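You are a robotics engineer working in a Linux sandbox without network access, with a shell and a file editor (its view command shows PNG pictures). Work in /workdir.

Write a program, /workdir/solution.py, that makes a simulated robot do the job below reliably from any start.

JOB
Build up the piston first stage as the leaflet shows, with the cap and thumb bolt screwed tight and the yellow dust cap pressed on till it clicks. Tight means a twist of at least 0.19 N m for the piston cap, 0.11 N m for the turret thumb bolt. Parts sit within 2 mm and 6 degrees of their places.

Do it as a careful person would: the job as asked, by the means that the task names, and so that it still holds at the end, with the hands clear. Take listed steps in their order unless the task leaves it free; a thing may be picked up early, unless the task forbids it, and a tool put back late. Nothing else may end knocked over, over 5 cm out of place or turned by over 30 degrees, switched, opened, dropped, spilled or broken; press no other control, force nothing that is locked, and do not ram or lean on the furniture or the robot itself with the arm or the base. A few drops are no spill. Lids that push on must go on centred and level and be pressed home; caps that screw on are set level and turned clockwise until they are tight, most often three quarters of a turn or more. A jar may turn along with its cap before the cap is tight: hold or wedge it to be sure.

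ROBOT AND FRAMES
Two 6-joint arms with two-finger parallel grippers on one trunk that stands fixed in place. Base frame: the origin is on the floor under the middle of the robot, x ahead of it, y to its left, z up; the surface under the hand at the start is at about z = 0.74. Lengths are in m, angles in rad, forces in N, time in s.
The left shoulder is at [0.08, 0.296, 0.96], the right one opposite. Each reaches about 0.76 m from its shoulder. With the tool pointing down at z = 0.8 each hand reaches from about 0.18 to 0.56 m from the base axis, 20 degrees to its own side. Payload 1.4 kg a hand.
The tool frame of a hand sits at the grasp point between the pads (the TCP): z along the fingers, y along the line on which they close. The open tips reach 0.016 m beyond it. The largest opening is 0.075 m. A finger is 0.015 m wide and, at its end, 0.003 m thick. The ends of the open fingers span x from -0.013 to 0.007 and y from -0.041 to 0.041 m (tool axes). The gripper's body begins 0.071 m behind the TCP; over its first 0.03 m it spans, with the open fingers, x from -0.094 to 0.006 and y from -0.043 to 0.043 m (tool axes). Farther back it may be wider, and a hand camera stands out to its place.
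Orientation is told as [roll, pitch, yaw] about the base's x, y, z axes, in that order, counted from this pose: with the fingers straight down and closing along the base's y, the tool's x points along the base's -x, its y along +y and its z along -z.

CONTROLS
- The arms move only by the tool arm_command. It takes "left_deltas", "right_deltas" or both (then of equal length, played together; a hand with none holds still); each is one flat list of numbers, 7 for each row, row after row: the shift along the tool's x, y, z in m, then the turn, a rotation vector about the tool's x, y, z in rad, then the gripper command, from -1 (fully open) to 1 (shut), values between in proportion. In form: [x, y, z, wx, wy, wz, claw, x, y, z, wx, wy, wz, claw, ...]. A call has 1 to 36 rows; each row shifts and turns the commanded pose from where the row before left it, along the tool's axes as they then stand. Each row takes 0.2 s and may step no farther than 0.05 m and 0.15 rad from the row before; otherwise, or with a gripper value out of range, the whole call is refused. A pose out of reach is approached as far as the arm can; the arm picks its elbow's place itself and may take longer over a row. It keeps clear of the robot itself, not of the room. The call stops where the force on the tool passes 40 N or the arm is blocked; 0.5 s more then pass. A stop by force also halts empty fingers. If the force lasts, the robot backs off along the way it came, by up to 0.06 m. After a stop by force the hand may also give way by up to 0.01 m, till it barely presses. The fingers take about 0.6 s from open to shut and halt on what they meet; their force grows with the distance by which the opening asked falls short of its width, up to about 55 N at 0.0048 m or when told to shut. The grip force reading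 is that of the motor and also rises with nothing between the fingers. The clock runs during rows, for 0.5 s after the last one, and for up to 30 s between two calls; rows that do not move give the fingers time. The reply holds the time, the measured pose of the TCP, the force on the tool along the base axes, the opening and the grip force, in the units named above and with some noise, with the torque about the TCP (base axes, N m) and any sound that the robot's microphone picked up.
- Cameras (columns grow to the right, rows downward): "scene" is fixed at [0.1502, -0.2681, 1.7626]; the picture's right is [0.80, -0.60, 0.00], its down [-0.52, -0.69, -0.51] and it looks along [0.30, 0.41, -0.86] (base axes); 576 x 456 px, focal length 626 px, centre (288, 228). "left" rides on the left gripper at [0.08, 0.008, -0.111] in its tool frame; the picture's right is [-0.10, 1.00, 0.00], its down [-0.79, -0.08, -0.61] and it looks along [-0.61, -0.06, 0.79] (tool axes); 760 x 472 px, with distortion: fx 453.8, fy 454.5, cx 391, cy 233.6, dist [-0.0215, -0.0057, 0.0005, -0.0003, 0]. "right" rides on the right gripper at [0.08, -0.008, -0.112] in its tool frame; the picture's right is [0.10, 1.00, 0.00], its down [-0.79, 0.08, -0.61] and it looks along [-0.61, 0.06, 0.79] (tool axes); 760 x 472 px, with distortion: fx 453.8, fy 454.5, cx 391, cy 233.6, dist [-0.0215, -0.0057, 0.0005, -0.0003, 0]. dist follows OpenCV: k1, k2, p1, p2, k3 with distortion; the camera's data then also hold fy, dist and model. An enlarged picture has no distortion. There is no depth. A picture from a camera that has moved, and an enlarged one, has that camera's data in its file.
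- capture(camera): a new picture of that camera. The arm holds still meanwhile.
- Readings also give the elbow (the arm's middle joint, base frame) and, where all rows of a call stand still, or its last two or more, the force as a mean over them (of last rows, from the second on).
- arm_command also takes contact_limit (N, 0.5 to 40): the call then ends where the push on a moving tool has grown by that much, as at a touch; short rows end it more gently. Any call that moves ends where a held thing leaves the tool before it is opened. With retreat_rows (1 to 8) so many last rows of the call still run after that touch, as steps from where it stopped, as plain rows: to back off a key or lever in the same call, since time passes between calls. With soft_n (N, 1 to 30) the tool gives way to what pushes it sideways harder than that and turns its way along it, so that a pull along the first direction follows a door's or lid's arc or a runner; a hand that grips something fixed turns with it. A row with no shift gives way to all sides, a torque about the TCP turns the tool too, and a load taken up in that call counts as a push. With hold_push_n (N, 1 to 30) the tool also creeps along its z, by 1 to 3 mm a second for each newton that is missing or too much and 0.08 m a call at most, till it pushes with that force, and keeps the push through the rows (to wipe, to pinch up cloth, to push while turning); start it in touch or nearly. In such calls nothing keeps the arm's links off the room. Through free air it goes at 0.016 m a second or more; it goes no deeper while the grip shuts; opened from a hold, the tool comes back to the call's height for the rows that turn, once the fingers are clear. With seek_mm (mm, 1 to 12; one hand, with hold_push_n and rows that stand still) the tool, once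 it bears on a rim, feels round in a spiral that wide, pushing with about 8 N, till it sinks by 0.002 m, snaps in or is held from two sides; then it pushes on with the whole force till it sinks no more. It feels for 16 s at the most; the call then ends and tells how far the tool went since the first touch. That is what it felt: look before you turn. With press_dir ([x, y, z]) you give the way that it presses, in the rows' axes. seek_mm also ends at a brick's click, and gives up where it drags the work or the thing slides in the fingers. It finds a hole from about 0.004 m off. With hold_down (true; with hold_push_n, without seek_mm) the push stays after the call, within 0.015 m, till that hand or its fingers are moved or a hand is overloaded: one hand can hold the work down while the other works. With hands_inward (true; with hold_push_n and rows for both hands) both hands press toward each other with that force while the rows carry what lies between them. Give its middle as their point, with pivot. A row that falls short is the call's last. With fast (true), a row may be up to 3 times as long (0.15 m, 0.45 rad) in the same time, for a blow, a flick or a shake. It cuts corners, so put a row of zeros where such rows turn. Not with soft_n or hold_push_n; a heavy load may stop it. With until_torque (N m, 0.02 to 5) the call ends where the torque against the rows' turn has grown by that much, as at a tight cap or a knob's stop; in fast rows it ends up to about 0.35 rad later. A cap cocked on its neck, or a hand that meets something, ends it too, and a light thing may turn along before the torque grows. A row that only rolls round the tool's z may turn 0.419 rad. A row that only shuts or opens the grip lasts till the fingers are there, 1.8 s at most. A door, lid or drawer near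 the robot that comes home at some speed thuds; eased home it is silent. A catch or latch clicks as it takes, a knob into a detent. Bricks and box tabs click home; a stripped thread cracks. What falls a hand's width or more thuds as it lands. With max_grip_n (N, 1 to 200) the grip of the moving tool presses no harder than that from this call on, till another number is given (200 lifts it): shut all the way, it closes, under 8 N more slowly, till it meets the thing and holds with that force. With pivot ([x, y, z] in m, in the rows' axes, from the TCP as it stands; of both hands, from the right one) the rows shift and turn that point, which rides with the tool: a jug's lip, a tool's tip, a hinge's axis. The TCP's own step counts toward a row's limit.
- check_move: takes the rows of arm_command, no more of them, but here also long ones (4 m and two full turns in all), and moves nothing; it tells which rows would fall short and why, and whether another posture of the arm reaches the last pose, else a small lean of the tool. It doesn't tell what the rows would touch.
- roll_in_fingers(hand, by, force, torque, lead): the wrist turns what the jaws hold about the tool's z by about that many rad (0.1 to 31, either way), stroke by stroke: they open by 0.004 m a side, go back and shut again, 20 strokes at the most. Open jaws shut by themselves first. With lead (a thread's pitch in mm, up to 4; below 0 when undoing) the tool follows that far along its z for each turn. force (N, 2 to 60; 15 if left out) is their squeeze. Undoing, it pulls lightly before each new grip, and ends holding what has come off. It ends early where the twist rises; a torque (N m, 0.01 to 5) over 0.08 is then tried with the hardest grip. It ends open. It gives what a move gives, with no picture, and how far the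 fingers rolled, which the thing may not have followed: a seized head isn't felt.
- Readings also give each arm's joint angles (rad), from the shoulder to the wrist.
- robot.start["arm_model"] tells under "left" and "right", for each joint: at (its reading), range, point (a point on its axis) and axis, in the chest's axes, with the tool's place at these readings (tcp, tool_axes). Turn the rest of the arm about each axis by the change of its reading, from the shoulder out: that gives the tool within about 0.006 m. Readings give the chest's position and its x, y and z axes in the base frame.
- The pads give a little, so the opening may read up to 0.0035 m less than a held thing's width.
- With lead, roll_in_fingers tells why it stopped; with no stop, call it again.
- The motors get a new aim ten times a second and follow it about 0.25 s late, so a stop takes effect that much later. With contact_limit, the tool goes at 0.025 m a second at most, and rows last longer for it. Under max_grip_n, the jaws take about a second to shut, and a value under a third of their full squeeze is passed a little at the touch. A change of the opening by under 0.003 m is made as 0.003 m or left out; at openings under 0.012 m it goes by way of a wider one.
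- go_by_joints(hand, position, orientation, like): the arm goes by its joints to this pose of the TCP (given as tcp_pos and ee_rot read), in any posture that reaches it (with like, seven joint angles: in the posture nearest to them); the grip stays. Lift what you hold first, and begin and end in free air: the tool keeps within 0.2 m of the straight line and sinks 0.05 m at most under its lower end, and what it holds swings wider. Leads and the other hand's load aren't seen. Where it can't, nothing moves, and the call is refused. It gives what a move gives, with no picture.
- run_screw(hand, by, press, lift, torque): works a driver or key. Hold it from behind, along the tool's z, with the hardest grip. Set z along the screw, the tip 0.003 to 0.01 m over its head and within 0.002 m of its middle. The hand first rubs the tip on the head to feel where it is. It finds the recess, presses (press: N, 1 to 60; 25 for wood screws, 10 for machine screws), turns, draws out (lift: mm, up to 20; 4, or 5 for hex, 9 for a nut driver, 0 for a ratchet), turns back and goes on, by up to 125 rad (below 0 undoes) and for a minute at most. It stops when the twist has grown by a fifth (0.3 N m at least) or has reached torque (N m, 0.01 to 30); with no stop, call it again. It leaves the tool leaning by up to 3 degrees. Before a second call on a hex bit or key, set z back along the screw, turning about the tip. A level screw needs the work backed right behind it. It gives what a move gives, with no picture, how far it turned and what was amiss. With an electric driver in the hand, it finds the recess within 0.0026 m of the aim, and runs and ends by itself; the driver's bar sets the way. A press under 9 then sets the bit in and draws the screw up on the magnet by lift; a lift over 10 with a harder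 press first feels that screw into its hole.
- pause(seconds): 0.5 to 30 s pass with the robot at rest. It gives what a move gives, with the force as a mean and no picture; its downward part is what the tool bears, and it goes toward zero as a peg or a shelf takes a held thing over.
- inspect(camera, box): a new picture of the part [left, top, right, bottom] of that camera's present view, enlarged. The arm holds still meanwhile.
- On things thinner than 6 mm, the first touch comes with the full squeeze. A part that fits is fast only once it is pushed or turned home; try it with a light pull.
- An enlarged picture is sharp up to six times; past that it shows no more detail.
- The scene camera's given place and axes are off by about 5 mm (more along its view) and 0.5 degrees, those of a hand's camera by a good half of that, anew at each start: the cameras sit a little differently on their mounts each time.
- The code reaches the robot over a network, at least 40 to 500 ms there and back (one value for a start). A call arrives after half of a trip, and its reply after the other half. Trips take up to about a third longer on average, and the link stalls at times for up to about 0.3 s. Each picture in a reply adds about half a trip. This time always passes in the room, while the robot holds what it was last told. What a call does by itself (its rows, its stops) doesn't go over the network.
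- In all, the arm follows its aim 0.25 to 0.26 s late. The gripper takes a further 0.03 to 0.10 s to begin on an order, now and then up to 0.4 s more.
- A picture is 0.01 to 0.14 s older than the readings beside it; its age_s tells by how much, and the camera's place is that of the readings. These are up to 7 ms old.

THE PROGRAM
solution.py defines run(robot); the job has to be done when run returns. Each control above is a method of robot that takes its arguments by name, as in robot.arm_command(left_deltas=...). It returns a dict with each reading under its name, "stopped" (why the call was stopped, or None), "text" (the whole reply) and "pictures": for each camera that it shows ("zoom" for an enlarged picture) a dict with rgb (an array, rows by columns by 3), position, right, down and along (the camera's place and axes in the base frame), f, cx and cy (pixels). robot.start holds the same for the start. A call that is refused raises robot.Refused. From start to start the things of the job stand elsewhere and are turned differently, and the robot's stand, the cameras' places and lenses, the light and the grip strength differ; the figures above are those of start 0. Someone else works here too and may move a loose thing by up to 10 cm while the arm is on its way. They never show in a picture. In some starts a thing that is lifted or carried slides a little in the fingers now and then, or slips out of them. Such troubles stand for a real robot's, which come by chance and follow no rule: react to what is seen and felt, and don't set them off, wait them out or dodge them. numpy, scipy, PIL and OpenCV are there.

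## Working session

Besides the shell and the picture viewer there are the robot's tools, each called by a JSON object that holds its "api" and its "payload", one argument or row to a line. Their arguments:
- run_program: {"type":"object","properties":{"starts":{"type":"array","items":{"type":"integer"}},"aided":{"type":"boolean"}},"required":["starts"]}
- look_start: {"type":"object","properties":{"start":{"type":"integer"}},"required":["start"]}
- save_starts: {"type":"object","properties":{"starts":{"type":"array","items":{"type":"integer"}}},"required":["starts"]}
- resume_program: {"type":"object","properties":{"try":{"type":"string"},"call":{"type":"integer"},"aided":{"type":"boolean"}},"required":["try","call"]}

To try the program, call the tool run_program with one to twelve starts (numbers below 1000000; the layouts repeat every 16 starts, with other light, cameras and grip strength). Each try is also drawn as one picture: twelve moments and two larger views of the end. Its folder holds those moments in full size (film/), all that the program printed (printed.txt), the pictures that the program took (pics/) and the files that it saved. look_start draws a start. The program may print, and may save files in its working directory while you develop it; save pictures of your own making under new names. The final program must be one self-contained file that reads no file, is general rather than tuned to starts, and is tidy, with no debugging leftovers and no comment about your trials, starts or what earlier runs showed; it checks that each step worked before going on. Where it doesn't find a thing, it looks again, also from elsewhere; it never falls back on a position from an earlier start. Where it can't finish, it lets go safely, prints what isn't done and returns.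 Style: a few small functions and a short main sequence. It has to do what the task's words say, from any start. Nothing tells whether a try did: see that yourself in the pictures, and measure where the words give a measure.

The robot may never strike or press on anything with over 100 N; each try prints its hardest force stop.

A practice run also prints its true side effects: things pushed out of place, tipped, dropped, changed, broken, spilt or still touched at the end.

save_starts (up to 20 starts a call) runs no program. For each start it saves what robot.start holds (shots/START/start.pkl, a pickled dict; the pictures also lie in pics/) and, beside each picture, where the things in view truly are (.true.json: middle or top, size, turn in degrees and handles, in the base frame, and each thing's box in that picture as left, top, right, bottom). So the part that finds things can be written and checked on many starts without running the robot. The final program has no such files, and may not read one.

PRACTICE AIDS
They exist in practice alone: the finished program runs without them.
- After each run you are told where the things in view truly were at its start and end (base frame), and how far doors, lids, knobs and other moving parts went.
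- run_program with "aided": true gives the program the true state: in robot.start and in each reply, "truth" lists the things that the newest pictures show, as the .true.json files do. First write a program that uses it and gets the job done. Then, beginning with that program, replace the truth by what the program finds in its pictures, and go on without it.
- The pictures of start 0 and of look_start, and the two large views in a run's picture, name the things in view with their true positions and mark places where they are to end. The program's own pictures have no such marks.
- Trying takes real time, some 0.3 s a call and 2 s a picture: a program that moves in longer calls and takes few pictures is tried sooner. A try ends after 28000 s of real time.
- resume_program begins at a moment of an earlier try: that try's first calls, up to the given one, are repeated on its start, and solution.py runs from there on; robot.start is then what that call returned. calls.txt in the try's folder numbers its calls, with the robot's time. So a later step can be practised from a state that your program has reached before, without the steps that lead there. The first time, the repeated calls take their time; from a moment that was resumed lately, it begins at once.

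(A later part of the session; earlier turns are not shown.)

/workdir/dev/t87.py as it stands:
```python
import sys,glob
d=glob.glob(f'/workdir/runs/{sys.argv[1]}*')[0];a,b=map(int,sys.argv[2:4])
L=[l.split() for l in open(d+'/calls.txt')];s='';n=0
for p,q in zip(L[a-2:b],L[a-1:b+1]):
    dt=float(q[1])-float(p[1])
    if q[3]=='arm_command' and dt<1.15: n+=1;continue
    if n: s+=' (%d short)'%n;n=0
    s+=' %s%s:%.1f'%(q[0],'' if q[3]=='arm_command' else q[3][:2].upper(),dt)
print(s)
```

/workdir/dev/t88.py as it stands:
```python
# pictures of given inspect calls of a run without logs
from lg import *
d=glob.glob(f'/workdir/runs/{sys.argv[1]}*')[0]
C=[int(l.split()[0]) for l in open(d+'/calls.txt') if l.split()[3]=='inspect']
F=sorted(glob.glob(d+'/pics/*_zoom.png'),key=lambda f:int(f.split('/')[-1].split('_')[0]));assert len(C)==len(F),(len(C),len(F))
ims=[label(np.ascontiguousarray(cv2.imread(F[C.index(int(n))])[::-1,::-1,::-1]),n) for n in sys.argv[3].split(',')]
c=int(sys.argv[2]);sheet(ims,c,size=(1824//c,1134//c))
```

View /workdir/runs/031_start171/film.png

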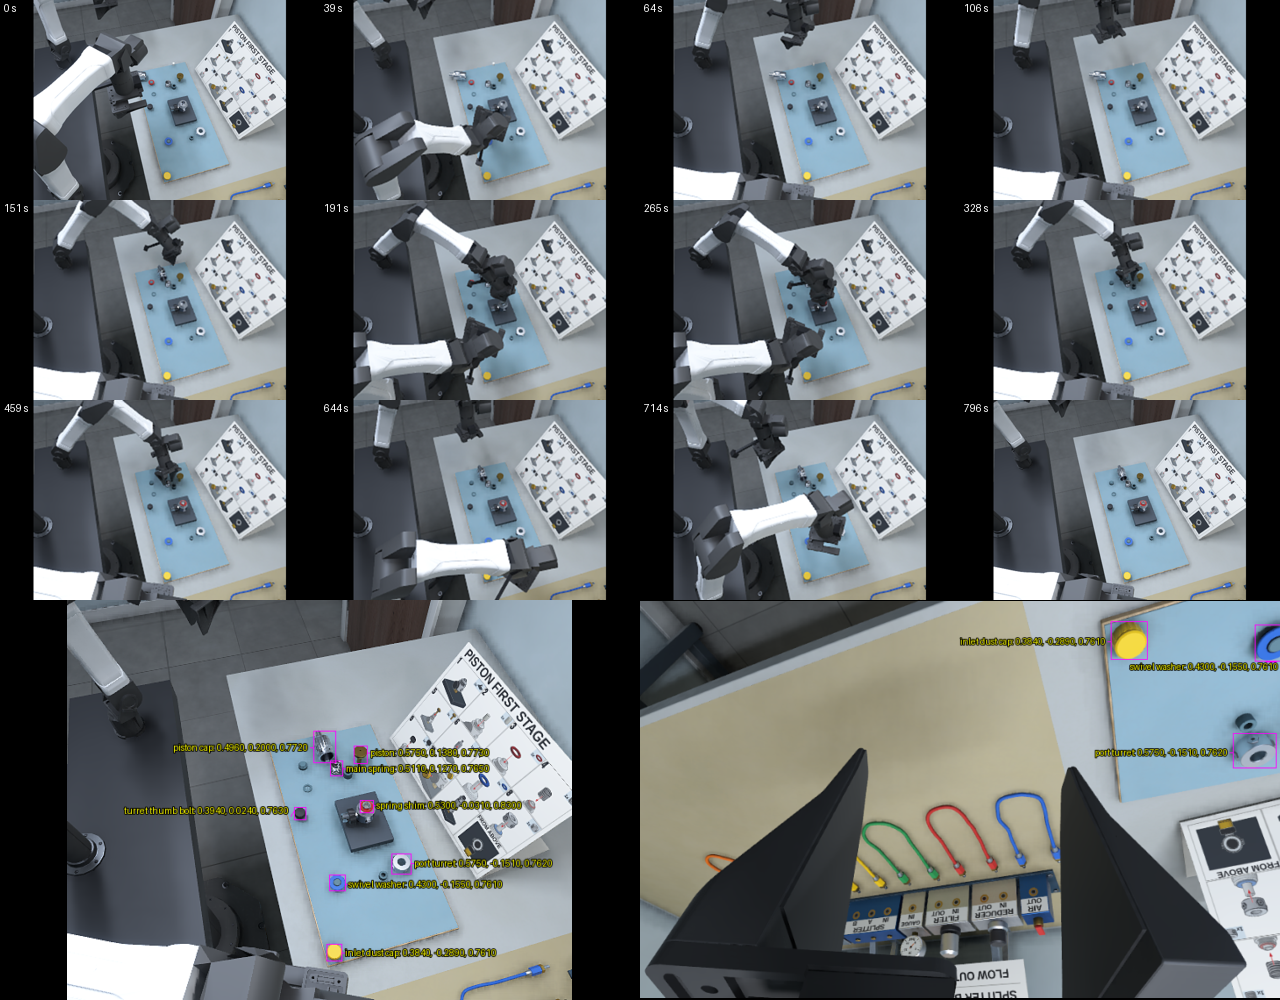

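View /workdir/runs/031_start169/film.png

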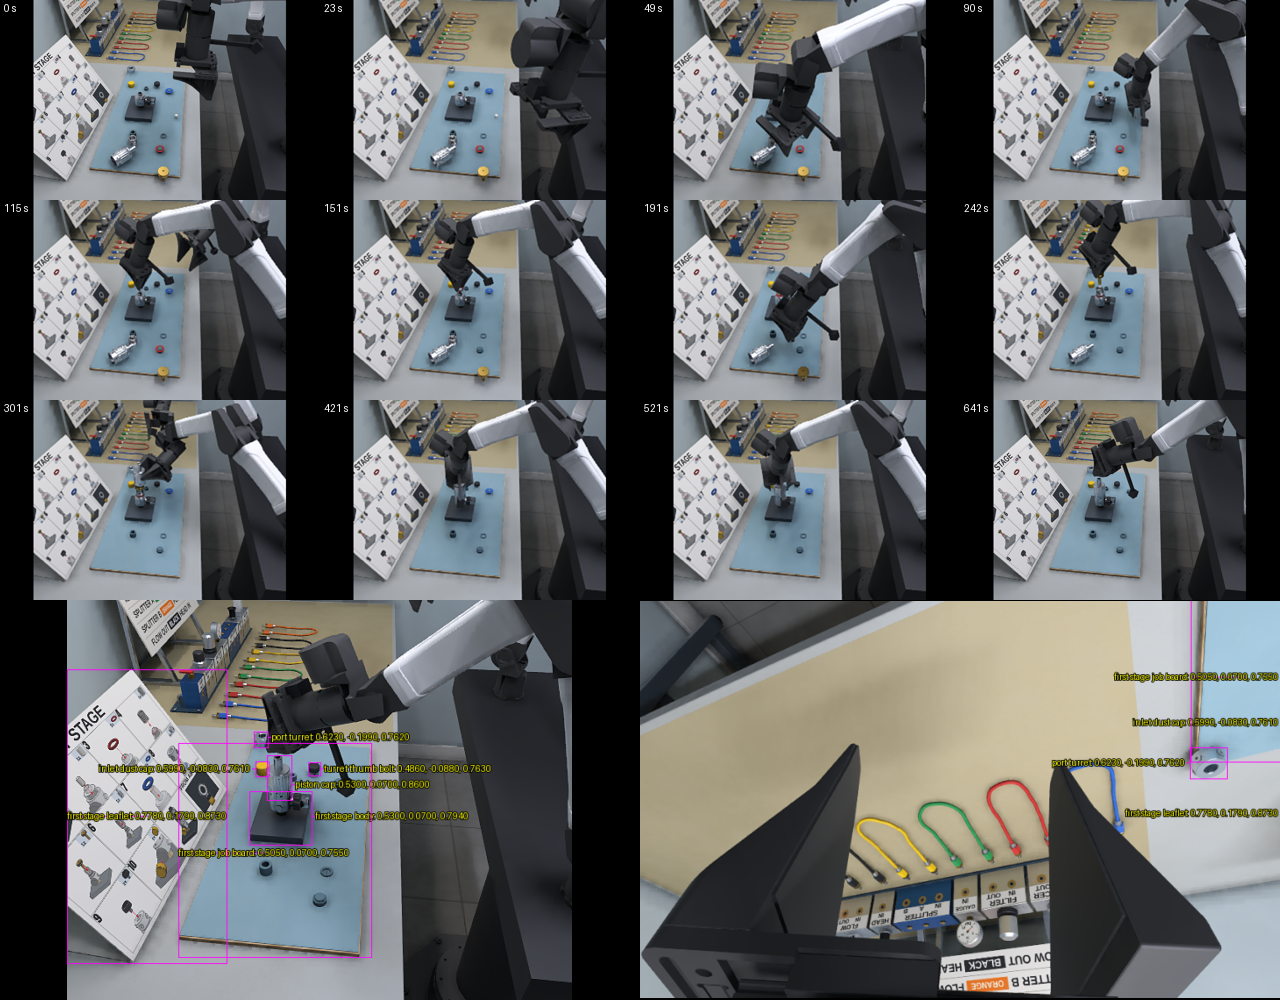

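```bash
cd /workdir; cat dev/src/g_find.py
```

```text
# ---------------------------------------------------------------- finding the loose parts

STATIONS = [(0, 0.24, -0.7, 0.15), (-0.06, 0.24, -1.3, 0.15), (-0.13, 0.17, 0.6, -0.25), (-0.06, 0.24, -0.7, 0.15),
            (0, 0.24, 0.6, 0.15), (-0.13, 0.24, 0.6, 0.15), (-0.06, 0.03, -1.3, 0.15), (-0.19, 0.03, -0.7, -0.25)]
SURE, LIKELY = 0.36, 0.2
ODD_TILTS = np.arange(11, 175, 12) * DEG


def guesses(cell, part, view, point):
    """The poses in which the part may rest with its bulk on the line of sight to a point."""
    ray, poses = point - view.pose[:3, 3], {}
    for tilt in {*part.tilts, *(ODD_TILTS if part in cell.elusive else [])}:
        step = min(0.01 / part.solid.height, 0.35) / max(np.sin(tilt), 0.01)
        for heading in np.arange(0, np.pi if part.two_ended and tilt > 1 else 2 * np.pi, step):
            for height in (-0.005, 0.015, 0.035):
                pose = resting(part, tilt, heading, point + ray * (height - point[2]) / ray[2], part.bulk)
                bulk = apply(pose, part.bulk)
                pose = shift(point + ray * (bulk - point)[2] / ray[2] - bulk) @ pose
                poses[tilt, heading, round(bulk[2] / 0.006)] = pose
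    return list(poses.values())


def doubt(view, part, thing):
    """What speaks against a thing being the part: edges round it, or another colour or surface."""
    core, band, gap = view.regions(thing)
    if not (band.any() and part.has_colour(view.rgb[core])):
        return 1
    surface = view.surface(core, band, gap)
    return view.clutter(band) + np.abs(surface - np.clip(surface, *part.looks)).sum()


def in_view(view, thing, others):
    return view.sees(thing.rims(), [other for other in others if other not in FIXTURES]).mean()


def refine(view, part, pose, others, share):
    """Fits the pose of a loose part to a view that should show that share of it. Gives a score and the pose."""
    tilt, thing = 0.003 if abs(pose[2, 2]) > 0.995 else 0.02, Thing(part.solid, pose)
    slack = freedom([0.004, 0.004, 0.002], [tilt, tilt, 0.2])
    for width in (7, 3):
        (motion,), (score,) = fit(width, Sight(view, [thing], others, slack))
        move([thing], motion)
    sunk = -min(other.distance(thing.rims()).min() for other in (BOARD, LEAFLET, *others))
    score -= doubt(view, part, thing) + max(share - in_view(view, thing, others), 0) + 30 * max(sunk - 0.005, 0)
    return score + 0.12 * (part is SPRING), thing.pose


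def recognise(view, part, poses, others, reach, share=0.8):
    """The best fit of the part to a view, from these poses or up to that far beside them. The first is always tried."""
    sights = (Sight(view, [Thing(part.solid, pose)], others, freedom([reach, reach, 0.004])) for pose in poses)
    motions, scores = zip(*(search(sight, steps=10) for sight in sights))
    chosen = []
    for k in np.argsort(scores)[::-1]:
        if len(chosen) < 5 and sum(poses[k][:3, 2] @ poses[j][:3, 2] > 0.7 for j in chosen) < 3:
            chosen.append(k)
    fits = {k: refine(view, part, motions[k] @ poses[k], others, share) for k in {0, *chosen}}
    score, pose = fits[max(fits, key=lambda k: fits[k][0] + 2 * scores[k])]
    ways = [unit((pose - view.pose)[:3, 3] * [1, 1, 0]), pose[:3, 2]][:1 if abs(pose[2, 2]) > 0.7 else 2]
    nudged = [refine(view, part, shift(step * way) @ pose, others, share)
              for way in ways for step in (-0.0035, 0.0035) if score > 0.05]
    return max([(score, pose), *nudged], key=lambda found: found[0])


def disc(radius):
    return cv2.getStructuringElement(cv2.MORPH_ELLIPSE, (2 * radius + 1,) * 2)


class Overview:
    """A wide view, laid flat on the board in cells of 2 mm, and the cells in which something stands."""

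    PLACES = np.moveaxis(np.mgrid[-260:150:2, -420:480:2, 0:1][..., 0], 0, -1) * MM

    def __init__(self, view, platform):
        self.view, self.where = view, view.pixels(self.PLACES).astype(np.float32)
        self.rgb = self.flat(cv2.GaussianBlur(view.rgb, (0, 0), 0.9))
        _, saturation, value = cv2.split(cv2.cvtColor(self.rgb, cv2.COLOR_RGB2HSV))
        self.vivid, self.dark = saturation > VIVID, value < 0.45 * np.percentile(view.rgb, 85)
        above_palm, rays = np.ones(view.size[::-1], np.uint8), view.pose[:3, 3] - self.PLACES
        above_palm[int(0.86 * view.size[1]):] = 0
        fingers = [apply(hand.pose, hand.solid.finger(side)) for hand in view.hands for side in (1, -1)]
        self.shown = (cv2.erode(self.flat(above_palm), disc(2)) > 0) & ~self.covered(fingers, 3)
        self.shown &= (norm(rays, axis=-1) < 0.5) & (platform.distance(self.PLACES + rays * 0.1 / rays[..., 2:]) > 0)
        edges = 0
        for axis, run in enumerate(((1, 35), (35, 1))):
            slope = norm(np.gradient(16 * np.sqrt(self.rgb + 8.0), axis=axis), axis=2) * self.shown
            lines = cv2.morphologyEx(cv2.dilate(slope, disc(1)), cv2.MORPH_OPEN, np.ones(run, np.uint8))
            edges = np.hypot(edges, np.maximum(slope - 1.5 * lines, 0))
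        self.edges = edges > 5

    def flat(self, picture):
        return cv2.remap(picture, self.where, None, cv2.INTER_LINEAR)

    def covered(self, hulls, spare):
        """The cells behind the hulls of these sets of points, and so many round them."""
        mask = np.max([self.view.silhouette(points) for points in hulls], axis=0)
        return cv2.dilate(self.flat(mask), disc(spare)) > 0

    def blobs(self, things):
        """For each cell, how deep (m) it lies within something that is none of these things."""
        known = self.covered([thing.rims() for thing in things if thing is not PLATE], 3)
        known |= self.covered([thing.rims() for thing in FIXTURES], 2) & ~self.vivid
        rim = ~self.covered([PLATE.rims()[1::2] * [0.85, 0.9, 1]], 0)
        known |= self.covered([PLATE.rims()], 3) & (self.dark | rim & ~self.vivid)
        mask = cv2.morphologyEx(np.uint8((self.edges | self.vivid) & self.shown & ~known), cv2.MORPH_CLOSE, disc(3))
        return cv2.distanceTransform(np.uint8(binary_fill_holes(mask)), cv2.DIST_L2, 3) * 0.002


def identify(cell, view, point, parts):
    """Which of these parts the thing at a point is most like: how well it matches, its pose and the part."""
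    fits = []
    for part in parts:
        score, pose = recognise(view, part, guesses(cell, part, view, point), cell.things(), 0.02)
        mistakes = sum(wrong is part and norm(place - pose[:3, 3]) < 0.03 for wrong, place in cell.mistakes)
        fits.append((score - 0.12 * mistakes, pose, part))
    return max(fits, key=lambda found: found[0])


def look_over(cell, arm, middle, hunches):
    """Looks closer at each unknown thing in the hand's view. hunches holds the best fit yet of each missing part."""
    overview, tried = Overview(cell.look(arm, middle, 1), cell.trunk[0]), 0
    while hunches:
        depths = overview.blobs([*cell.stack, *cell.loose.values()]) * (tried == 0)
        depth, point = depths.max(), Overview.PLACES[np.unravel_index(depths.argmax(), depths.shape)]
        if depth < 0.0065:
            break
        distances = norm(Overview.PLACES - point, axis=-1)
        tried = tried + (distances < depth + 0.012)
        parts = [part for part in hunches if part.has_colour(overview.rgb[distances < 0.014])
                 and 0.6 * min(part.solid.radius, part.solid.height) < depth < 2 * part.solid.radius + 0.008]
        if parts:
            score, pose, part = identify(cell, cell.look(arm, point, 0.06 + 2.5 * depth), point, parts)
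            hunches[part] = max(hunches[part], (score, pose), key=lambda found: found[0])
            if score > SURE:
                cell.loose[part] = Thing(part.solid, hunches.pop(part)[1])


def survey(cell, parts):
    """Looks over the board and the table round it, from one station after another, till these parts are found."""
    hunches = dict.fromkeys(parts, (0, None))
    for (x, y, heading, pitch), arm in product(STATIONS, cell.arms):
        if hunches:
            with suppress(Trouble):
                middle = np.array([x, y * arm.side, 0])
                if y < 0.1 or cell.other(arm).pose()[1, 3] * arm.side > -0.1:
                    park(cell, cell.other(arm))
                look_from(cell, arm, middle, 0.33, heading * arm.side, pitch)
                look_over(cell, arm, middle, hunches)
    cell.loose.update({part: Thing(part.solid, pose) for part, (score, pose) in hunches.items() if score > LIKELY})
```

```bash
cd /workdir; python3 dev/t87.py 031_start171 2 389; echo; awk '$4=="inspect"{printf "%s ",$1}' runs/031_start171/calls.txt; echo; python3 dev/t87.py 031_start169 340 429; awk '$4=="inspect"&&$1>340{printf "%s ",$1}' runs/031_start169/calls.txt; cat runs/031_start171/pics/440_zoom.json; ls runs/031_start171
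```

```text
 2GO:1.8 3:4.0 4IN:0.3 5IN:0.7 6:2.8 7IN:0.3 8:2.9 9IN:0.4 10:3.7 11IN:0.4 12:2.7 13IN:0.3 14:5.5 15GO:1.0 16:3.6 17IN:0.3 18IN:0.7 19:3.2 20IN:0.3 21:2.9 22IN:0.3 23:3.9 24IN:0.3 25:2.9 26IN:0.3 27:4.8 28GO:1.1 29:3.7 30IN:0.3 31IN:0.5 32IN:4.3 33IN:2.8 34IN:1.3 35IN:5.4 36IN:5.4 37IN:2.6 38:4.0 39IN:0.4 40IN:0.5 41IN:4.1 42:3.6 43IN:0.3 44IN:0.6 45:4.6 46IN:0.4 47IN:0.6 48:7.8 49GO:1.1 50:1.2 51:3.8 52IN:0.3 53:4.1 54:2.0 55IN:0.4 56:2.5 57:1.7 58:1.8 59:4.2 60:2.2 61:1.6 62:1.3 63:1.7 64:1.9 65:4.8 66IN:0.4 67:2.9 68IN:0.3 69:2.6 70:2.0 71:1.9 72:1.8 73:1.9 74:4.4 75:4.0 76IN:0.3 77IN:0.9 78:2.9 79:2.0 80IN:0.4 81IN:0.9 82:2.5 83IN:0.3 84IN:0.9 85:1.9 (2 short) 88IN:0.3 89IN:0.9 90:1.9 91IN:0.4 92IN:0.9 93:2.4 94:2.1 95:2.0 96IN:0.4 97IN:0.8 98:2.0 99IN:0.4 100IN:0.9 101:2.6 102IN:0.4 103IN:0.9 104:2.6 105:1.7 106IN:0.3 107IN:0.9 108:4.4 109GO:1.1 110:1.9 111IN:0.3 112:1.9 113:3.4 114IN:0.3 115:3.2 116IN:0.4 117:2.7 118:2.0 119:1.9 120:2.2 121:1.9 122:4.0 123:4.0 124IN:0.3 125IN:0.9 126:2.9 127:2.0 128:2.1 129:2.1 130:2.0 131IN:0.4 132IN:0.9 133:2.5 134:2.0 135:2.1 136:2.0 137:2.1 138IN:0.4 139IN:0.8 140:2.1 141IN:0.3 142IN:0.9 143:1.8 144:1.6 145IN:0.4 146:4.7 147GO:1.1 (1 short) 149:3.5 150IN:0.4 151:2.8 152IN:0.4 153:3.9 154IN:0.3 155:3.6 156IN:0.4 157IN:0.5 158IN:1.1 159:3.0 160IN:0.4 161IN:0.6 162IN:1.2 163:3.5 164IN:0.3 165IN:0.6 166:5.0 167IN:0.4 168IN:0.5 169:5.6 170GO:1.0 (1 short) 172:4.6 173IN:0.4 174:2.8 175IN:0.3 176:4.4 177IN:0.3 178IN:0.6 179IN:1.1 180:4.0 181IN:0.4 182IN:0.6 183IN:1.0 184:3.3 185IN:0.3 186IN:0.6 187IN:1.1 188IN:1.1 189:3.3 190IN:0.3 191IN:0.6 192:4.9 193IN:0.3 194IN:0.6 195:5.3 196IN:0.3 197IN:0.6 198:3.7 199IN:0.4 200IN:0.6 201:4.1 202IN:0.4 203IN:0.5 204IN:1.1 205:4.3 206IN:0.3 207IN:0.6 208IN:1.1 209:4.7 210IN:0.3 211IN:0.6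 212:2.9 213IN:0.3 214:2.3 215IN:0.3 216:3.0 217GO:1.0 218:5.3 219IN:0.3 220:5.7 221GO:1.0 222:5.3 223IN:0.3 224IN:0.6 225IN:1.1 226IN:1.2 227:6.1 228GO:1.1 229:5.3 230IN:0.3 231IN:0.6 232:5.9 233GO:1.0 234:4.9 235IN:0.3 236IN:0.6 237IN:1.1 238:5.7 239GO:1.1 (1 short) 241:4.5 242IN:0.4 243:2.8 244:2.1 245IN:0.3 246:3.9 247IN:0.4 248:3.5 249IN:0.4 250IN:0.6 251IN:1.0 252IN:1.1 253:3.3 254IN:0.4 255IN:0.6 256IN:1.1 257IN:1.4 258:3.1 259IN:0.3 260IN:0.6 261:5.1 262IN:0.3 263IN:0.6 264:5.2 265IN:0.3 266IN:0.6 267:4.0 268IN:0.4 269IN:0.5 270:4.3 271IN:0.3 272IN:0.6 273IN:1.0 274:4.3 275IN:0.4 276IN:0.6 277IN:1.0 278:4.6 279IN:0.4 280IN:0.6 281:2.9 282IN:0.3 283:2.2 284IN:0.4 285IN:0.5 286:3.5 287GO:1.1 288:5.2 289IN:0.4 290IN:0.5 291:6.2 292GO:1.1 293:5.2 294IN:0.4 295IN:0.6 296IN:1.1 297IN:1.3 298:6.2 299GO:1.0 300:5.3 301IN:0.4 302IN:0.6 303:5.9 304GO:1.0 305:4.9 306IN:0.4 307IN:0.5 308IN:1.1 309IN:1.2 310IN:0.6 311:4.5 312IN:0.4 313IN:0.9 314:5.3 315GO:1.1 316:3.4 317IN:0.4 318:3.9 319IN:0.4 320:3.1 321IN:0.3 322IN:0.6 323IN:7.4 324IN:2.8 325IN:3.8 326:5.9 327IN:0.4 328IN:0.5 329IN:4.5 330IN:1.4 331IN:2.9 332:5.0 333IN:0.3 334IN:0.6 335IN:4.4 336:5.9 337IN:0.4 338IN:0.6 339IN:1.3 340:6.9 341IN:0.3 342IN:0.6 343:7.4 344IN:0.4 345IN:0.5 346IN:3.9 347:5.8 348IN:0.3 349IN:0.6 350:7.0 351IN:0.4 352IN:0.6 353IN:2.8 354IN:2.7 355:6.2 356IN:0.4 357IN:0.6 358IN:2.6 359:8.1 360IN:0.3 361:2.5 362IN:0.3 363IN:0.6 364:3.8 365IN:0.4 366IN:0.6 367:5.1 368GO:1.1 369:5.3 370IN:0.3 371IN:0.6 372:8.0 373GO:1.0 374:5.2 375IN:0.4 376IN:0.6 377IN:3.1 378IN:3.7 379:9.2 380GO:1.1 381:5.3 382IN:0.3 383IN:0.6 384:7.4 385GO:1.0 386:4.9 387IN:0.4 388IN:0.5 389IN:2.7 390:8.4

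4 5 7 9 11 13 17 18 20 22 24 26 30 31 32 33 34 35 36 37 39 40 41 43 44 46 47 52 55 66 68 76 77 80 81 83 84 88 89 91 92 96 97 99 100 102 103 106 107 111 114 116 124 125 131 132 138 139 141 142 145 150 152 154 156 157 158 160 161 162 164 165 167 168 173 175 177 178 179 181 182 183 185 186 187 188 190 191 193 194 196 197 199 200 202 203 204 206 207 208 210 211 213 215 219 223 224 225 226 230 231 235 236 237 242 245 247 249 250 251 252 254 255 256 257 259 260 262 263 265 266 268 269 271 272 273 275 276 277 279 280 282 284 285 289 290 294 295 296 297 301 302 306 307 308 309 310 312 313 317 319 321 322 323 324 325 327 328 329 330 331 333 334 335 337 338 339 341 342 344 345 346 348 349 351 352 353 354 356 357 358 360 362 363 365 366 370 371 375 376 377 378 382 383 387 388 389 
 340IN:0.0 341IN:0.5 342:1.6 (2 short) 345IN:0.1 346IN:0.5 347:3.0 (1 short) 349IN:0.1 350IN:0.4 351:1.8 352IN:0.1 353IN:0.4 354:2.3 355IN:0.1 356IN:0.4 357:2.2 358:1.9 359IN:0.0 360IN:0.6 361:2.2 362:1.8 363IN:0.0 364IN:0.5 365:2.0 (2 short) 368IN:0.0 369IN:0.6 370:2.1 371IN:0.1 372IN:0.4 373:2.3 374IN:0.1 375IN:0.6 376:1.7 (2 short) 379IN:0.1 380IN:0.6 381:1.5 382IN:0.1 383IN:0.5 384:2.1 385IN:0.1 386IN:0.5 387:1.7 (2 short) 390IN:0.0 391IN:0.5 392:1.6 393IN:0.1 394IN:0.4 395:2.1 396:1.8 397:1.8 398:1.8 399IN:0.1 400IN:0.4 401:2.2 402:1.8 403:1.8 404IN:0.0 405IN:0.5 406:1.8 (2 short) 409IN:0.0 410IN:0.6 411:1.5 412IN:0.1 413IN:0.5 (1 short) 415:3.7 416GO:0.7
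341 345 346 349 350 352 353 355 356 359 360 363 364 368 369 371 372 374 375 379 380 382 383 385 386 390 391 393 394 399 400 404 405 409 410 412 413 {"position": [0.3329, -0.1911, 1.0595], "right": [-0.9998, -0.0185, 0.0093], "down": [-0.0093, 0.8036, 0.5951], "along": [-0.0185, 0.5949, -0.8036], "f": 2058.5, "cx": 791.1, "cy": 303.4, "age_s": 0.018}calls.txt
film
film.png
pics
printed.txt
solution.py
```

```bash
cd /workdir; cat dev/src/e_cell.py; sed -n 70,200p dev/src/f_plan.py
```

```text
# ---------------------------------------------------------------- the work place

class Cell:
    """The robot, and what is known about the things round it."""

    def __init__(self, robot):
        self.scene, self.arms = Camera(robot, 'scene'), [Arm(robot, 'left', 1), Arm(robot, 'right', -1)]
        column = Turned((0, -200), (68, -200), (68, 120), (0, 120))
        self.trunk = [Thing(Block((-400, -450, 0), (170, 450, 874)), frame())]
        self.trunk += [Thing(column, arm.foot) for arm in self.arms]
        self.stack, self.loose, self.mistakes, self.elusive = list(BODY), {}, [], set()

    def set_origin(self, point):
        """Puts the site frame's origin at this point of the frame used so far."""
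        back = shift(-np.array(point))
        move(self.trunk, back)
        self.scene.mount = back @ self.scene.mount
        for arm in self.arms:
            arm.base = back @ arm.base

    def other(self, arm):
        return self.arms[arm is self.arms[0]]

    def is_placed(self, part):
        return any(thing.solid is part.solid for thing in self.stack)

    def knows(self, part):
        return part in self.loose or self.is_placed(part)

    def look(self, eye, point, span):
        picture = eye.picture(np.array(point), span)
        return View(picture, eye.camera(), [arm.hand() for arm in self.arms])

    def things(self, but=None):
        return [thing for thing in (*self.stack, *FIXTURES, *self.loose.values()) if thing is not but]

    def room(self, poses, probes, but=None):
        """For each obstacle and each pose of a hand, how far apart they are. Loose parts get a wider berth."""
        points, radii = apply_each(poses, probes[:, :3]), probes[:, 3]
        gaps = [points[..., 2] + 0.011] + [thing.distance(points) for thing in (BOARD, LEAFLET, *self.trunk)]
        for thing in self.things(but):
            near = norm(points - thing.pose[:3, 3], axis=-1) < thing.solid.size + radii + 0.04
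            gaps.append(np.ones(near.shape))
            gaps[-1][near] = thing.distance(points[near]) - 0.003 * (thing in self.loose.values())
        return (np.array(gaps) - radii).min(2)

    def elbow_room(self, arm, poses, probes):
        """For each pose of a hand, how far it is from the nearest obstacle, or its arm from the other one."""
        other = self.other(arm)
        apart = norm(arm.skeleton(poses)[:, :, None] - other.skeleton(other.pose()[None]), axis=-1)
        between_hands = (other.hand().distance(apply_each(poses, probes[:, :3])) - probes[:, 3]).min(1)
        return np.min([*self.room(poses, probes), (apart - GIRTHS - GIRTHS[:, None]).min((1, 2)),
                       between_hands - 0.03], axis=0)


def strain(arm, poses):
    """A cost that grows toward the joints' limits."""
    spare = margin(arm.joints(poses))
    return np.where(spare > 0, np.exp(-np.abs(spare) / 0.1), np.inf)


def raised(arm, q, height):
    """Joint angles with the hand at that height at least: straight above if it gets there, else by the shoulder."""
    lift = max(height - arm.pose(q)[2, 3], 0)
    above = arm.joints(shift(lift * Z) @ arm.pose(q))
    if margin(above) > 0.04:
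        return above
    return np.clip(q + lift / norm(forward(q)[:2, 3]) * np.array([0, -1, 0, 1, 0, 0]), *LIMITS)


def travel(cell, arm, goal):
    """Takes the hand to a pose by its joints, as low as the obstacles allow."""
    start, end, routes, probes = arm.q, arm.joints(goal), [], Gripper(arm.gap).probes(arm.load)
    if margin(end) < -0.03:
        raise NoWay(f'the {arm.name} arm cannot reach there')
    for height in (-1, 0.06, 0.1, 0.14, 0.18, 0.22, 0.27, 0.33):
        corners = [start, raised(arm, start, height), raised(arm, end, height), end]
        path = np.vstack([np.linspace(a, b, 2 + int(rows_between(forward(a), forward(b), 0.03, 0.11)))[1:]
                          for a, b in zip(corners, corners[1:]) if np.abs(a - b).max() > 0.001] or [end])
        fine = np.vstack([path, (path[1:] + path[:-1]) / 2])
        room = cell.elbow_room(arm, np.array([arm.pose(q) for q in fine]), probes)
        routes.append((np.exp(-room / 0.006).sum() + 0.01 * len(path), room.min(), path))
    _, room, path = min(routes, key=lambda route: route[0])
    if room < min(*cell.elbow_room(arm, np.array([arm.pose(), goal]), probes), 0.002) - 0.002:
        raise NoWay(f'no free way for the {arm.name} arm')
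    arm.follow([*path[:-1], (path[-1] * 3 + path[max(len(path) - 2, 0)]) / 4, path[-1]])


def parking(arm):
    return np.array([0.45 * arm.side, -0.15, 1.75, 1.35, 0, 0])


def park(cell, arm):
    """Takes an arm out of the way. Where it is hemmed in, the other one gives way, or it first goes straight up."""
    if np.abs(arm.q - parking(arm)).max() < 0.1:
        return
    for mover in (arm, cell.other(arm), arm):
        with suppress(NoWay):
            travel(cell, mover, mover.pose(parking(mover)))
            if mover is arm:
                break
    else:
        arm.follow(np.linspace(arm.q, raised(arm, arm.q, arm.pose()[2, 3] + 0.04), 5))
        travel(cell, arm, arm.pose(parking(arm)))
    arm.jump(parking(arm))


def look_from(cell, arm, point, distance, heading, pitch):
    """Takes a camera to where it looks at a point, with the hand about so turned from the arm's line and so pitched."""
    bearing = np.arctan2(*(point - (arm.base @ arm.foot)[:3, 3])[1::-1])
    yaw, tilt, scale = np.mgrid[-1.6:1.61:0.2, -0.36:1.11:0.16, 0.85:1.5:0.15].reshape(3, -1)
    poses = np.tile(frame(), (len(yaw), 1, 1))
    poses[:, :3, :3] = Rotation.from_euler('yz', np.c_[-tilt, bearing + yaw]).as_matrix() @ DOWN
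    ray = np.outer(scale * distance, rot(-0.45 * Y) @ Z) + arm.mount[:3, 3]
    poses[:, :3, 3] = point - np.einsum('nij,nj->ni', poses[:, :3, :3], ray)
    costs = strain(arm, poses) + (yaw - heading) ** 2 + 2 * (tilt - pitch) ** 2 + 4 * (scale - 1) ** 2
    costs += 2 * (scale > 1.2)
    best = np.flatnonzero(np.isfinite(costs))
    costs = costs[best] + np.exp((0.03 - cell.elbow_room(arm, poses[best], Gripper(OPEN).probes())) / 0.01)
    for pose in poses[best[np.argsort(costs)[:30:3]]]:
        with suppress(NoWay):
            return travel(cell, arm, pose)
    raise NoWay(f'the {arm.name} camera cannot get to a view')


def calibrate(cell, arm):
    """Finds where the camera sits on the hand, and how the arm's readings differ from its true poses."""
    middle, seen = 0.05 * Z, 0
    for heading, pitch in ((0, 0.5), (-0.8, 0.2), (-0.4, 0.9), (0.5, 0.1), (0.9, 0.7), (0, 0.2), (0.4, 0.6)):
        look_from(cell, arm, middle, 0.27 if seen else 0.33, heading * arm.side, pitch)
        if not seen:
            view = cell.look(arm, arm.pose()[:3, 3], 0.07)
            fingers, view.hands = [arm.hand()], []
            motion, _ = search(Sight(view, fingers, [], freedom([0.012, 0.012, 0.02], 0, view.pose)), steps=7)
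            view.pose = inv(motion) @ view.pose
            (motion,), (score,) = fit(10, Sight(view, fingers, [], freedom(0.004, 0.005)))
            if score < 0.55:
                continue
            arm.mount = inv(motion @ arm.pose()) @ view.pose
        view = cell.look(arm, middle, 0.16 if seen else 0.22)
        if register(view, BODY, [], *((0.02, 0.04) if seen else (0.055, 0.08))) > 0.3:
            arm.learn(view.pose, 0.08 * Z)
            seen += 1
            arm.balance(view, 1 / seen)
        if seen == 5:
            break
    if seen < 3:
        raise Trouble(f'the {arm.name} camera did not find the body')
    park(cell, arm)


def set_up(cell):
    """Finds the body and calibrates both arms on it."""
    cell.set_origin((0.455, 0, 0.751))
    view = View(cell.scene.lens, cell.scene.mount, [arm.hand() for arm in cell.arms])
    cell.set_origin(search(Sight(view, [*BODY, BOARD], [], freedom([0.16, 0.16, 0])))[0][:3, 3])
    for arm in cell.arms:
        arm.jump(parking(arm))
    for arm in cell.arms:
        calibrate(cell, arm)



def holds(cell, arm, part, grasps, pose, away=0.04 * Z):
    """For each spin about the axis of the part at a pose, and each of these grasps: the hand's pose and a cost.

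    The hand comes down to that far away from the pose, and from there straight up to it.
    """
    poses = pose @ SPINS[:, None] @ grasps
    costs = strain(arm, poses) + strain(arm, shift(away) @ poses) + 0.6 * (1 + poses[..., 2, 2])
    probes = Gripper(part.gap).probes()
    costs[(poses[..., 2, :3] @ probes[:, :3].T + poses[..., 2, 3:] - probes[:, 3]).min(-1) < -0.012] = np.inf
    for offset in (0 * Z, away, away + 0.02 * Z, away + 0.04 * Z)[:2 if away[2] > 0.01 else 4]:
        left = np.isfinite(costs)
        room = cell.room(shift(offset) @ poses[left], probes, but=cell.loose.get(part))
        costs[left] += np.where(room > -0.007, np.exp(-room / 0.003) + 3 * (room < -0.0005), np.inf).sum(0)
    return poses, costs


def best_hold(cell, arm, part, grasp, pose, away=0.04 * Z):
    """The hand's pose, seen from the part, with the spin that suits this pose of the part best."""
    poses, costs = holds(cell, arm, part, grasp, pose, away)
    if np.isinf(costs.min()):
        raise NoWay(f'the {arm.name} hand has no room with the {part.name}')
    return inv(pose) @ poses[costs.argmin(), 0]


def resting(part, tilt, heading, spot, centre=None):
    """The pose of the part, so tilted toward a heading, with its middle or another centre lowered over a spot."""
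    centre = part.middle if centre is None else centre
    pose = frame(rot(heading * Z) @ rot(tilt * Y), (*spot[:2], 0)) @ shift(-centre)
    rims = Thing(part.solid, pose).rims()
    ground = np.full(len(rims), -0.011)
    for thing in [BOARD, PLATE] + (FIXTURES if np.sin(tilt) < 0.1 else []):
        under = thing.distance(rims * [1, 1, 0] + (thing.solid.height - MM) * Z) < 0
        ground[under] = np.maximum(ground[under], thing.solid.height)
    return shift((ground - rims[:, 2]).max() * Z) @ pose


def rests(cell, part):
    """The ways in which the part can be put down on the most open spots of the board."""
    grid = np.mgrid[-0.125:0.07:0.01, -0.24:0.241:0.01, 0.002:0.003].reshape(3, -1).T
    room = np.min([np.minimum(thing.distance(grid), thing.distance(grid + 0.04 * Z))
                   for thing in cell.things(but=cell.loose.get(part))] + [inland(grid) + 0.01], axis=0)
    spots = []
    while room.max() > part.solid.size / 2 + 0.004 and len(spots) < 5:
        spots.append(grid[room.argmax()])
        room[norm(grid - spots[-1], axis=1) < 0.1] = 0
    return [(tilt, heading, spot) for spot in spots for tilt in set(part.tilts[:2])
            for heading in np.arange(0, 360 if tilt else 1, 45) * DEG]


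def inland(points):
    """How far within the board's edge points are."""
    return np.minimum(points - BOARD.solid.low, BOARD.solid.high - points)[..., :2].min(-1)


@dataclass
class Transfer:
    """One arm takes the part by a grasp and brings it to a pose on the board, or to its place if that is None."""
    cost: float
    arm: Arm
    grasp: int
    source: np.ndarray
    target: np.ndarray


def plan(cell, part, shunned, direct):
    """The first transfer of the cheapest way to the part's place, with up to two rests on the board.

    shunned holds an extra cost for each arm and grasp.
    """
    def table(pose, *away):
        return np.array([holds(cell, arm, part, part.grasps, pose, *away)[1].min(0) + part.costs for arm in cell.arms])

    def best(costs, target):
        end, arm, grasp = np.unravel_index(costs.argmin(), costs.shape)
        return Transfer(costs.min(), cell.arms[arm], grasp, ends[end], target)

    pose = cell.loose[part].pose
    ends = [pose, pose @ part.flip][:1 + part.two_ended]
    start = np.array([table(end) + 0.1 * (end[2, 2] < -0.5) for end in ends]) + shunned
    goal = table(part.at(part.free), part.away)
    options = [best(start + goal + (0 if direct else np.inf), None)]
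    if options[0].cost > 1.5:
        stops = rests(cell, part)
        tables = np.array([table(resting(part, *stop)) for stop in stops]) + 0.6
        last = (tables + goal).min((1, 2))
        onward = np.minimum(last, ((tables[:, None] + tables).min((2, 3)) + last).min(1))
        for (tilt, heading, spot), costs, rest in zip(stops, tables, onward):
            options.append(best(start + costs + rest, resting(part, tilt, heading, spot)))
            if tilt and pose[2, 2] < -0.5:
                early = resting(part, tilt + 22 * DEG, heading, spot)
                options.append(best(start + table(early) + rest + 1.5, early))
    choice = min(options, key=lambda option: option.cost)
    if np.isinf(choice.cost):
        del cell.loose[part]
        raise Trouble(f'no way to take hold of the {part.name}')
    return choice
```

```bash
cd /workdir; python3 dev/t88.py 031_start171 4 31,32,33,34,35,36,37,150,152,154,173,175,242,245,247,312
```

```text
(no output)
```

View /workdir/m.png

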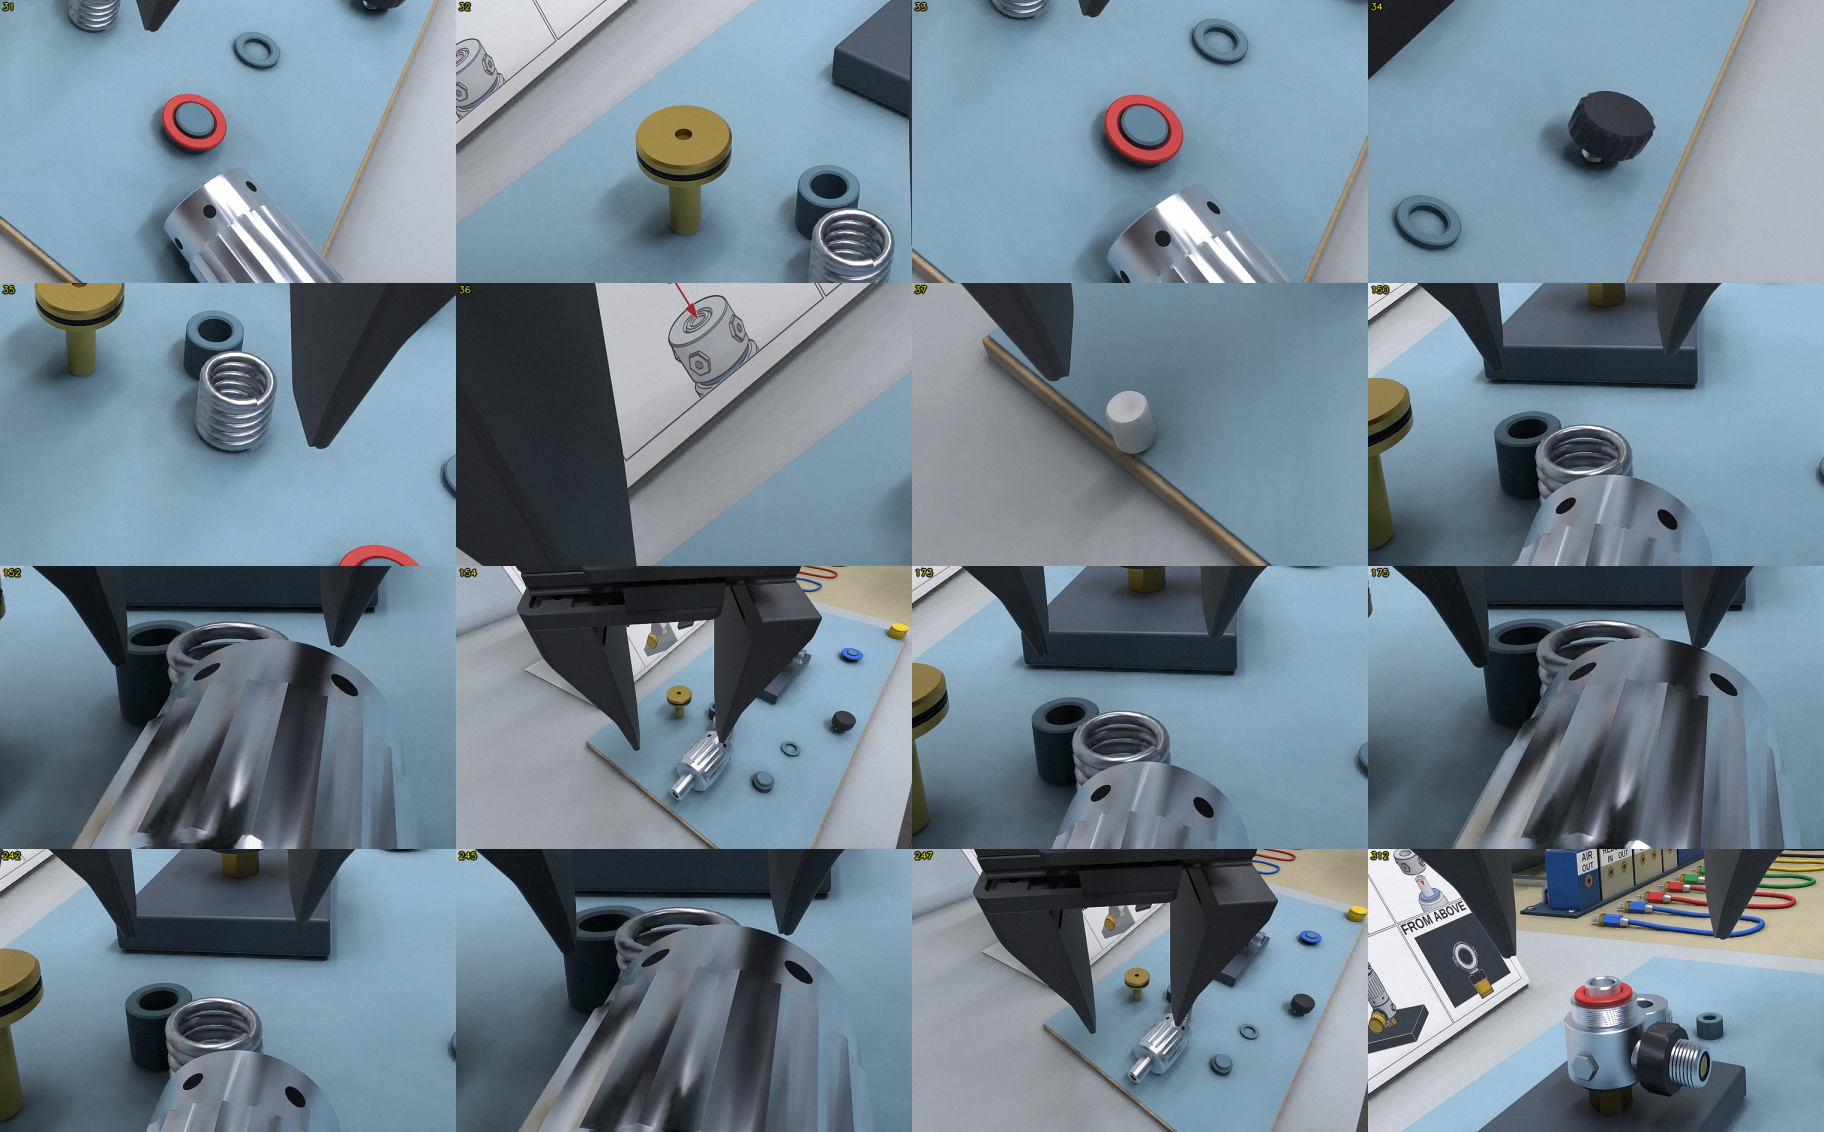

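```bash
cd /workdir; awk '$4=="inspect"&&$1>290{printf "%s ",$1}' runs/031_start169/calls.txt; python3 dev/t87.py 031_start169 310 345; python3 dev/t88.py 031_start169 4 340,341,345,346,349,350,352,353,355,356,368,369,390,391,412,413; tail -18 runs/031_start169/calls.txt
```

```text
320 323 325 332 333 337 338 340 341 345 346 349 350 352 353 355 356 359 360 363 364 368 369 371 372 374 375 379 380 382 383 385 386 390 391 393 394 399 400 404 405 409 410 412 413  (8 short) 318:1.4 319:3.5 320IN:0.1 321:1.6 322:2.3 323IN:0.1 324:2.7 325IN:0.1 326:2.0 (1 short) 328:1.4 329:1.5 330:3.7 331:3.7 332IN:0.1 333IN:0.4 334:2.8 335:1.8 336:1.8 337IN:0.0 338IN:0.5 339:2.2 340IN:0.0 341IN:0.5 342:1.6 (2 short) 345IN:0.1 346IN:0.5
414 624.6 s arm_command
415 628.3 s arm_command
416 629.0 s go_by_joints
417 629.9 s arm_command
418 630.8 s arm_command
419 631.6 s arm_command
420 632.4 s arm_command
421 633.2 s arm_command
422 634.0 s arm_command
423 634.8 s arm_command
424 635.6 s arm_command
425 636.4 s arm_command
426 637.2 s arm_command
427 638.0 s arm_command
428 638.8 s arm_command
429 639.6 s arm_command
430 640.4 s arm_command
431 641.2 s arm_command
```

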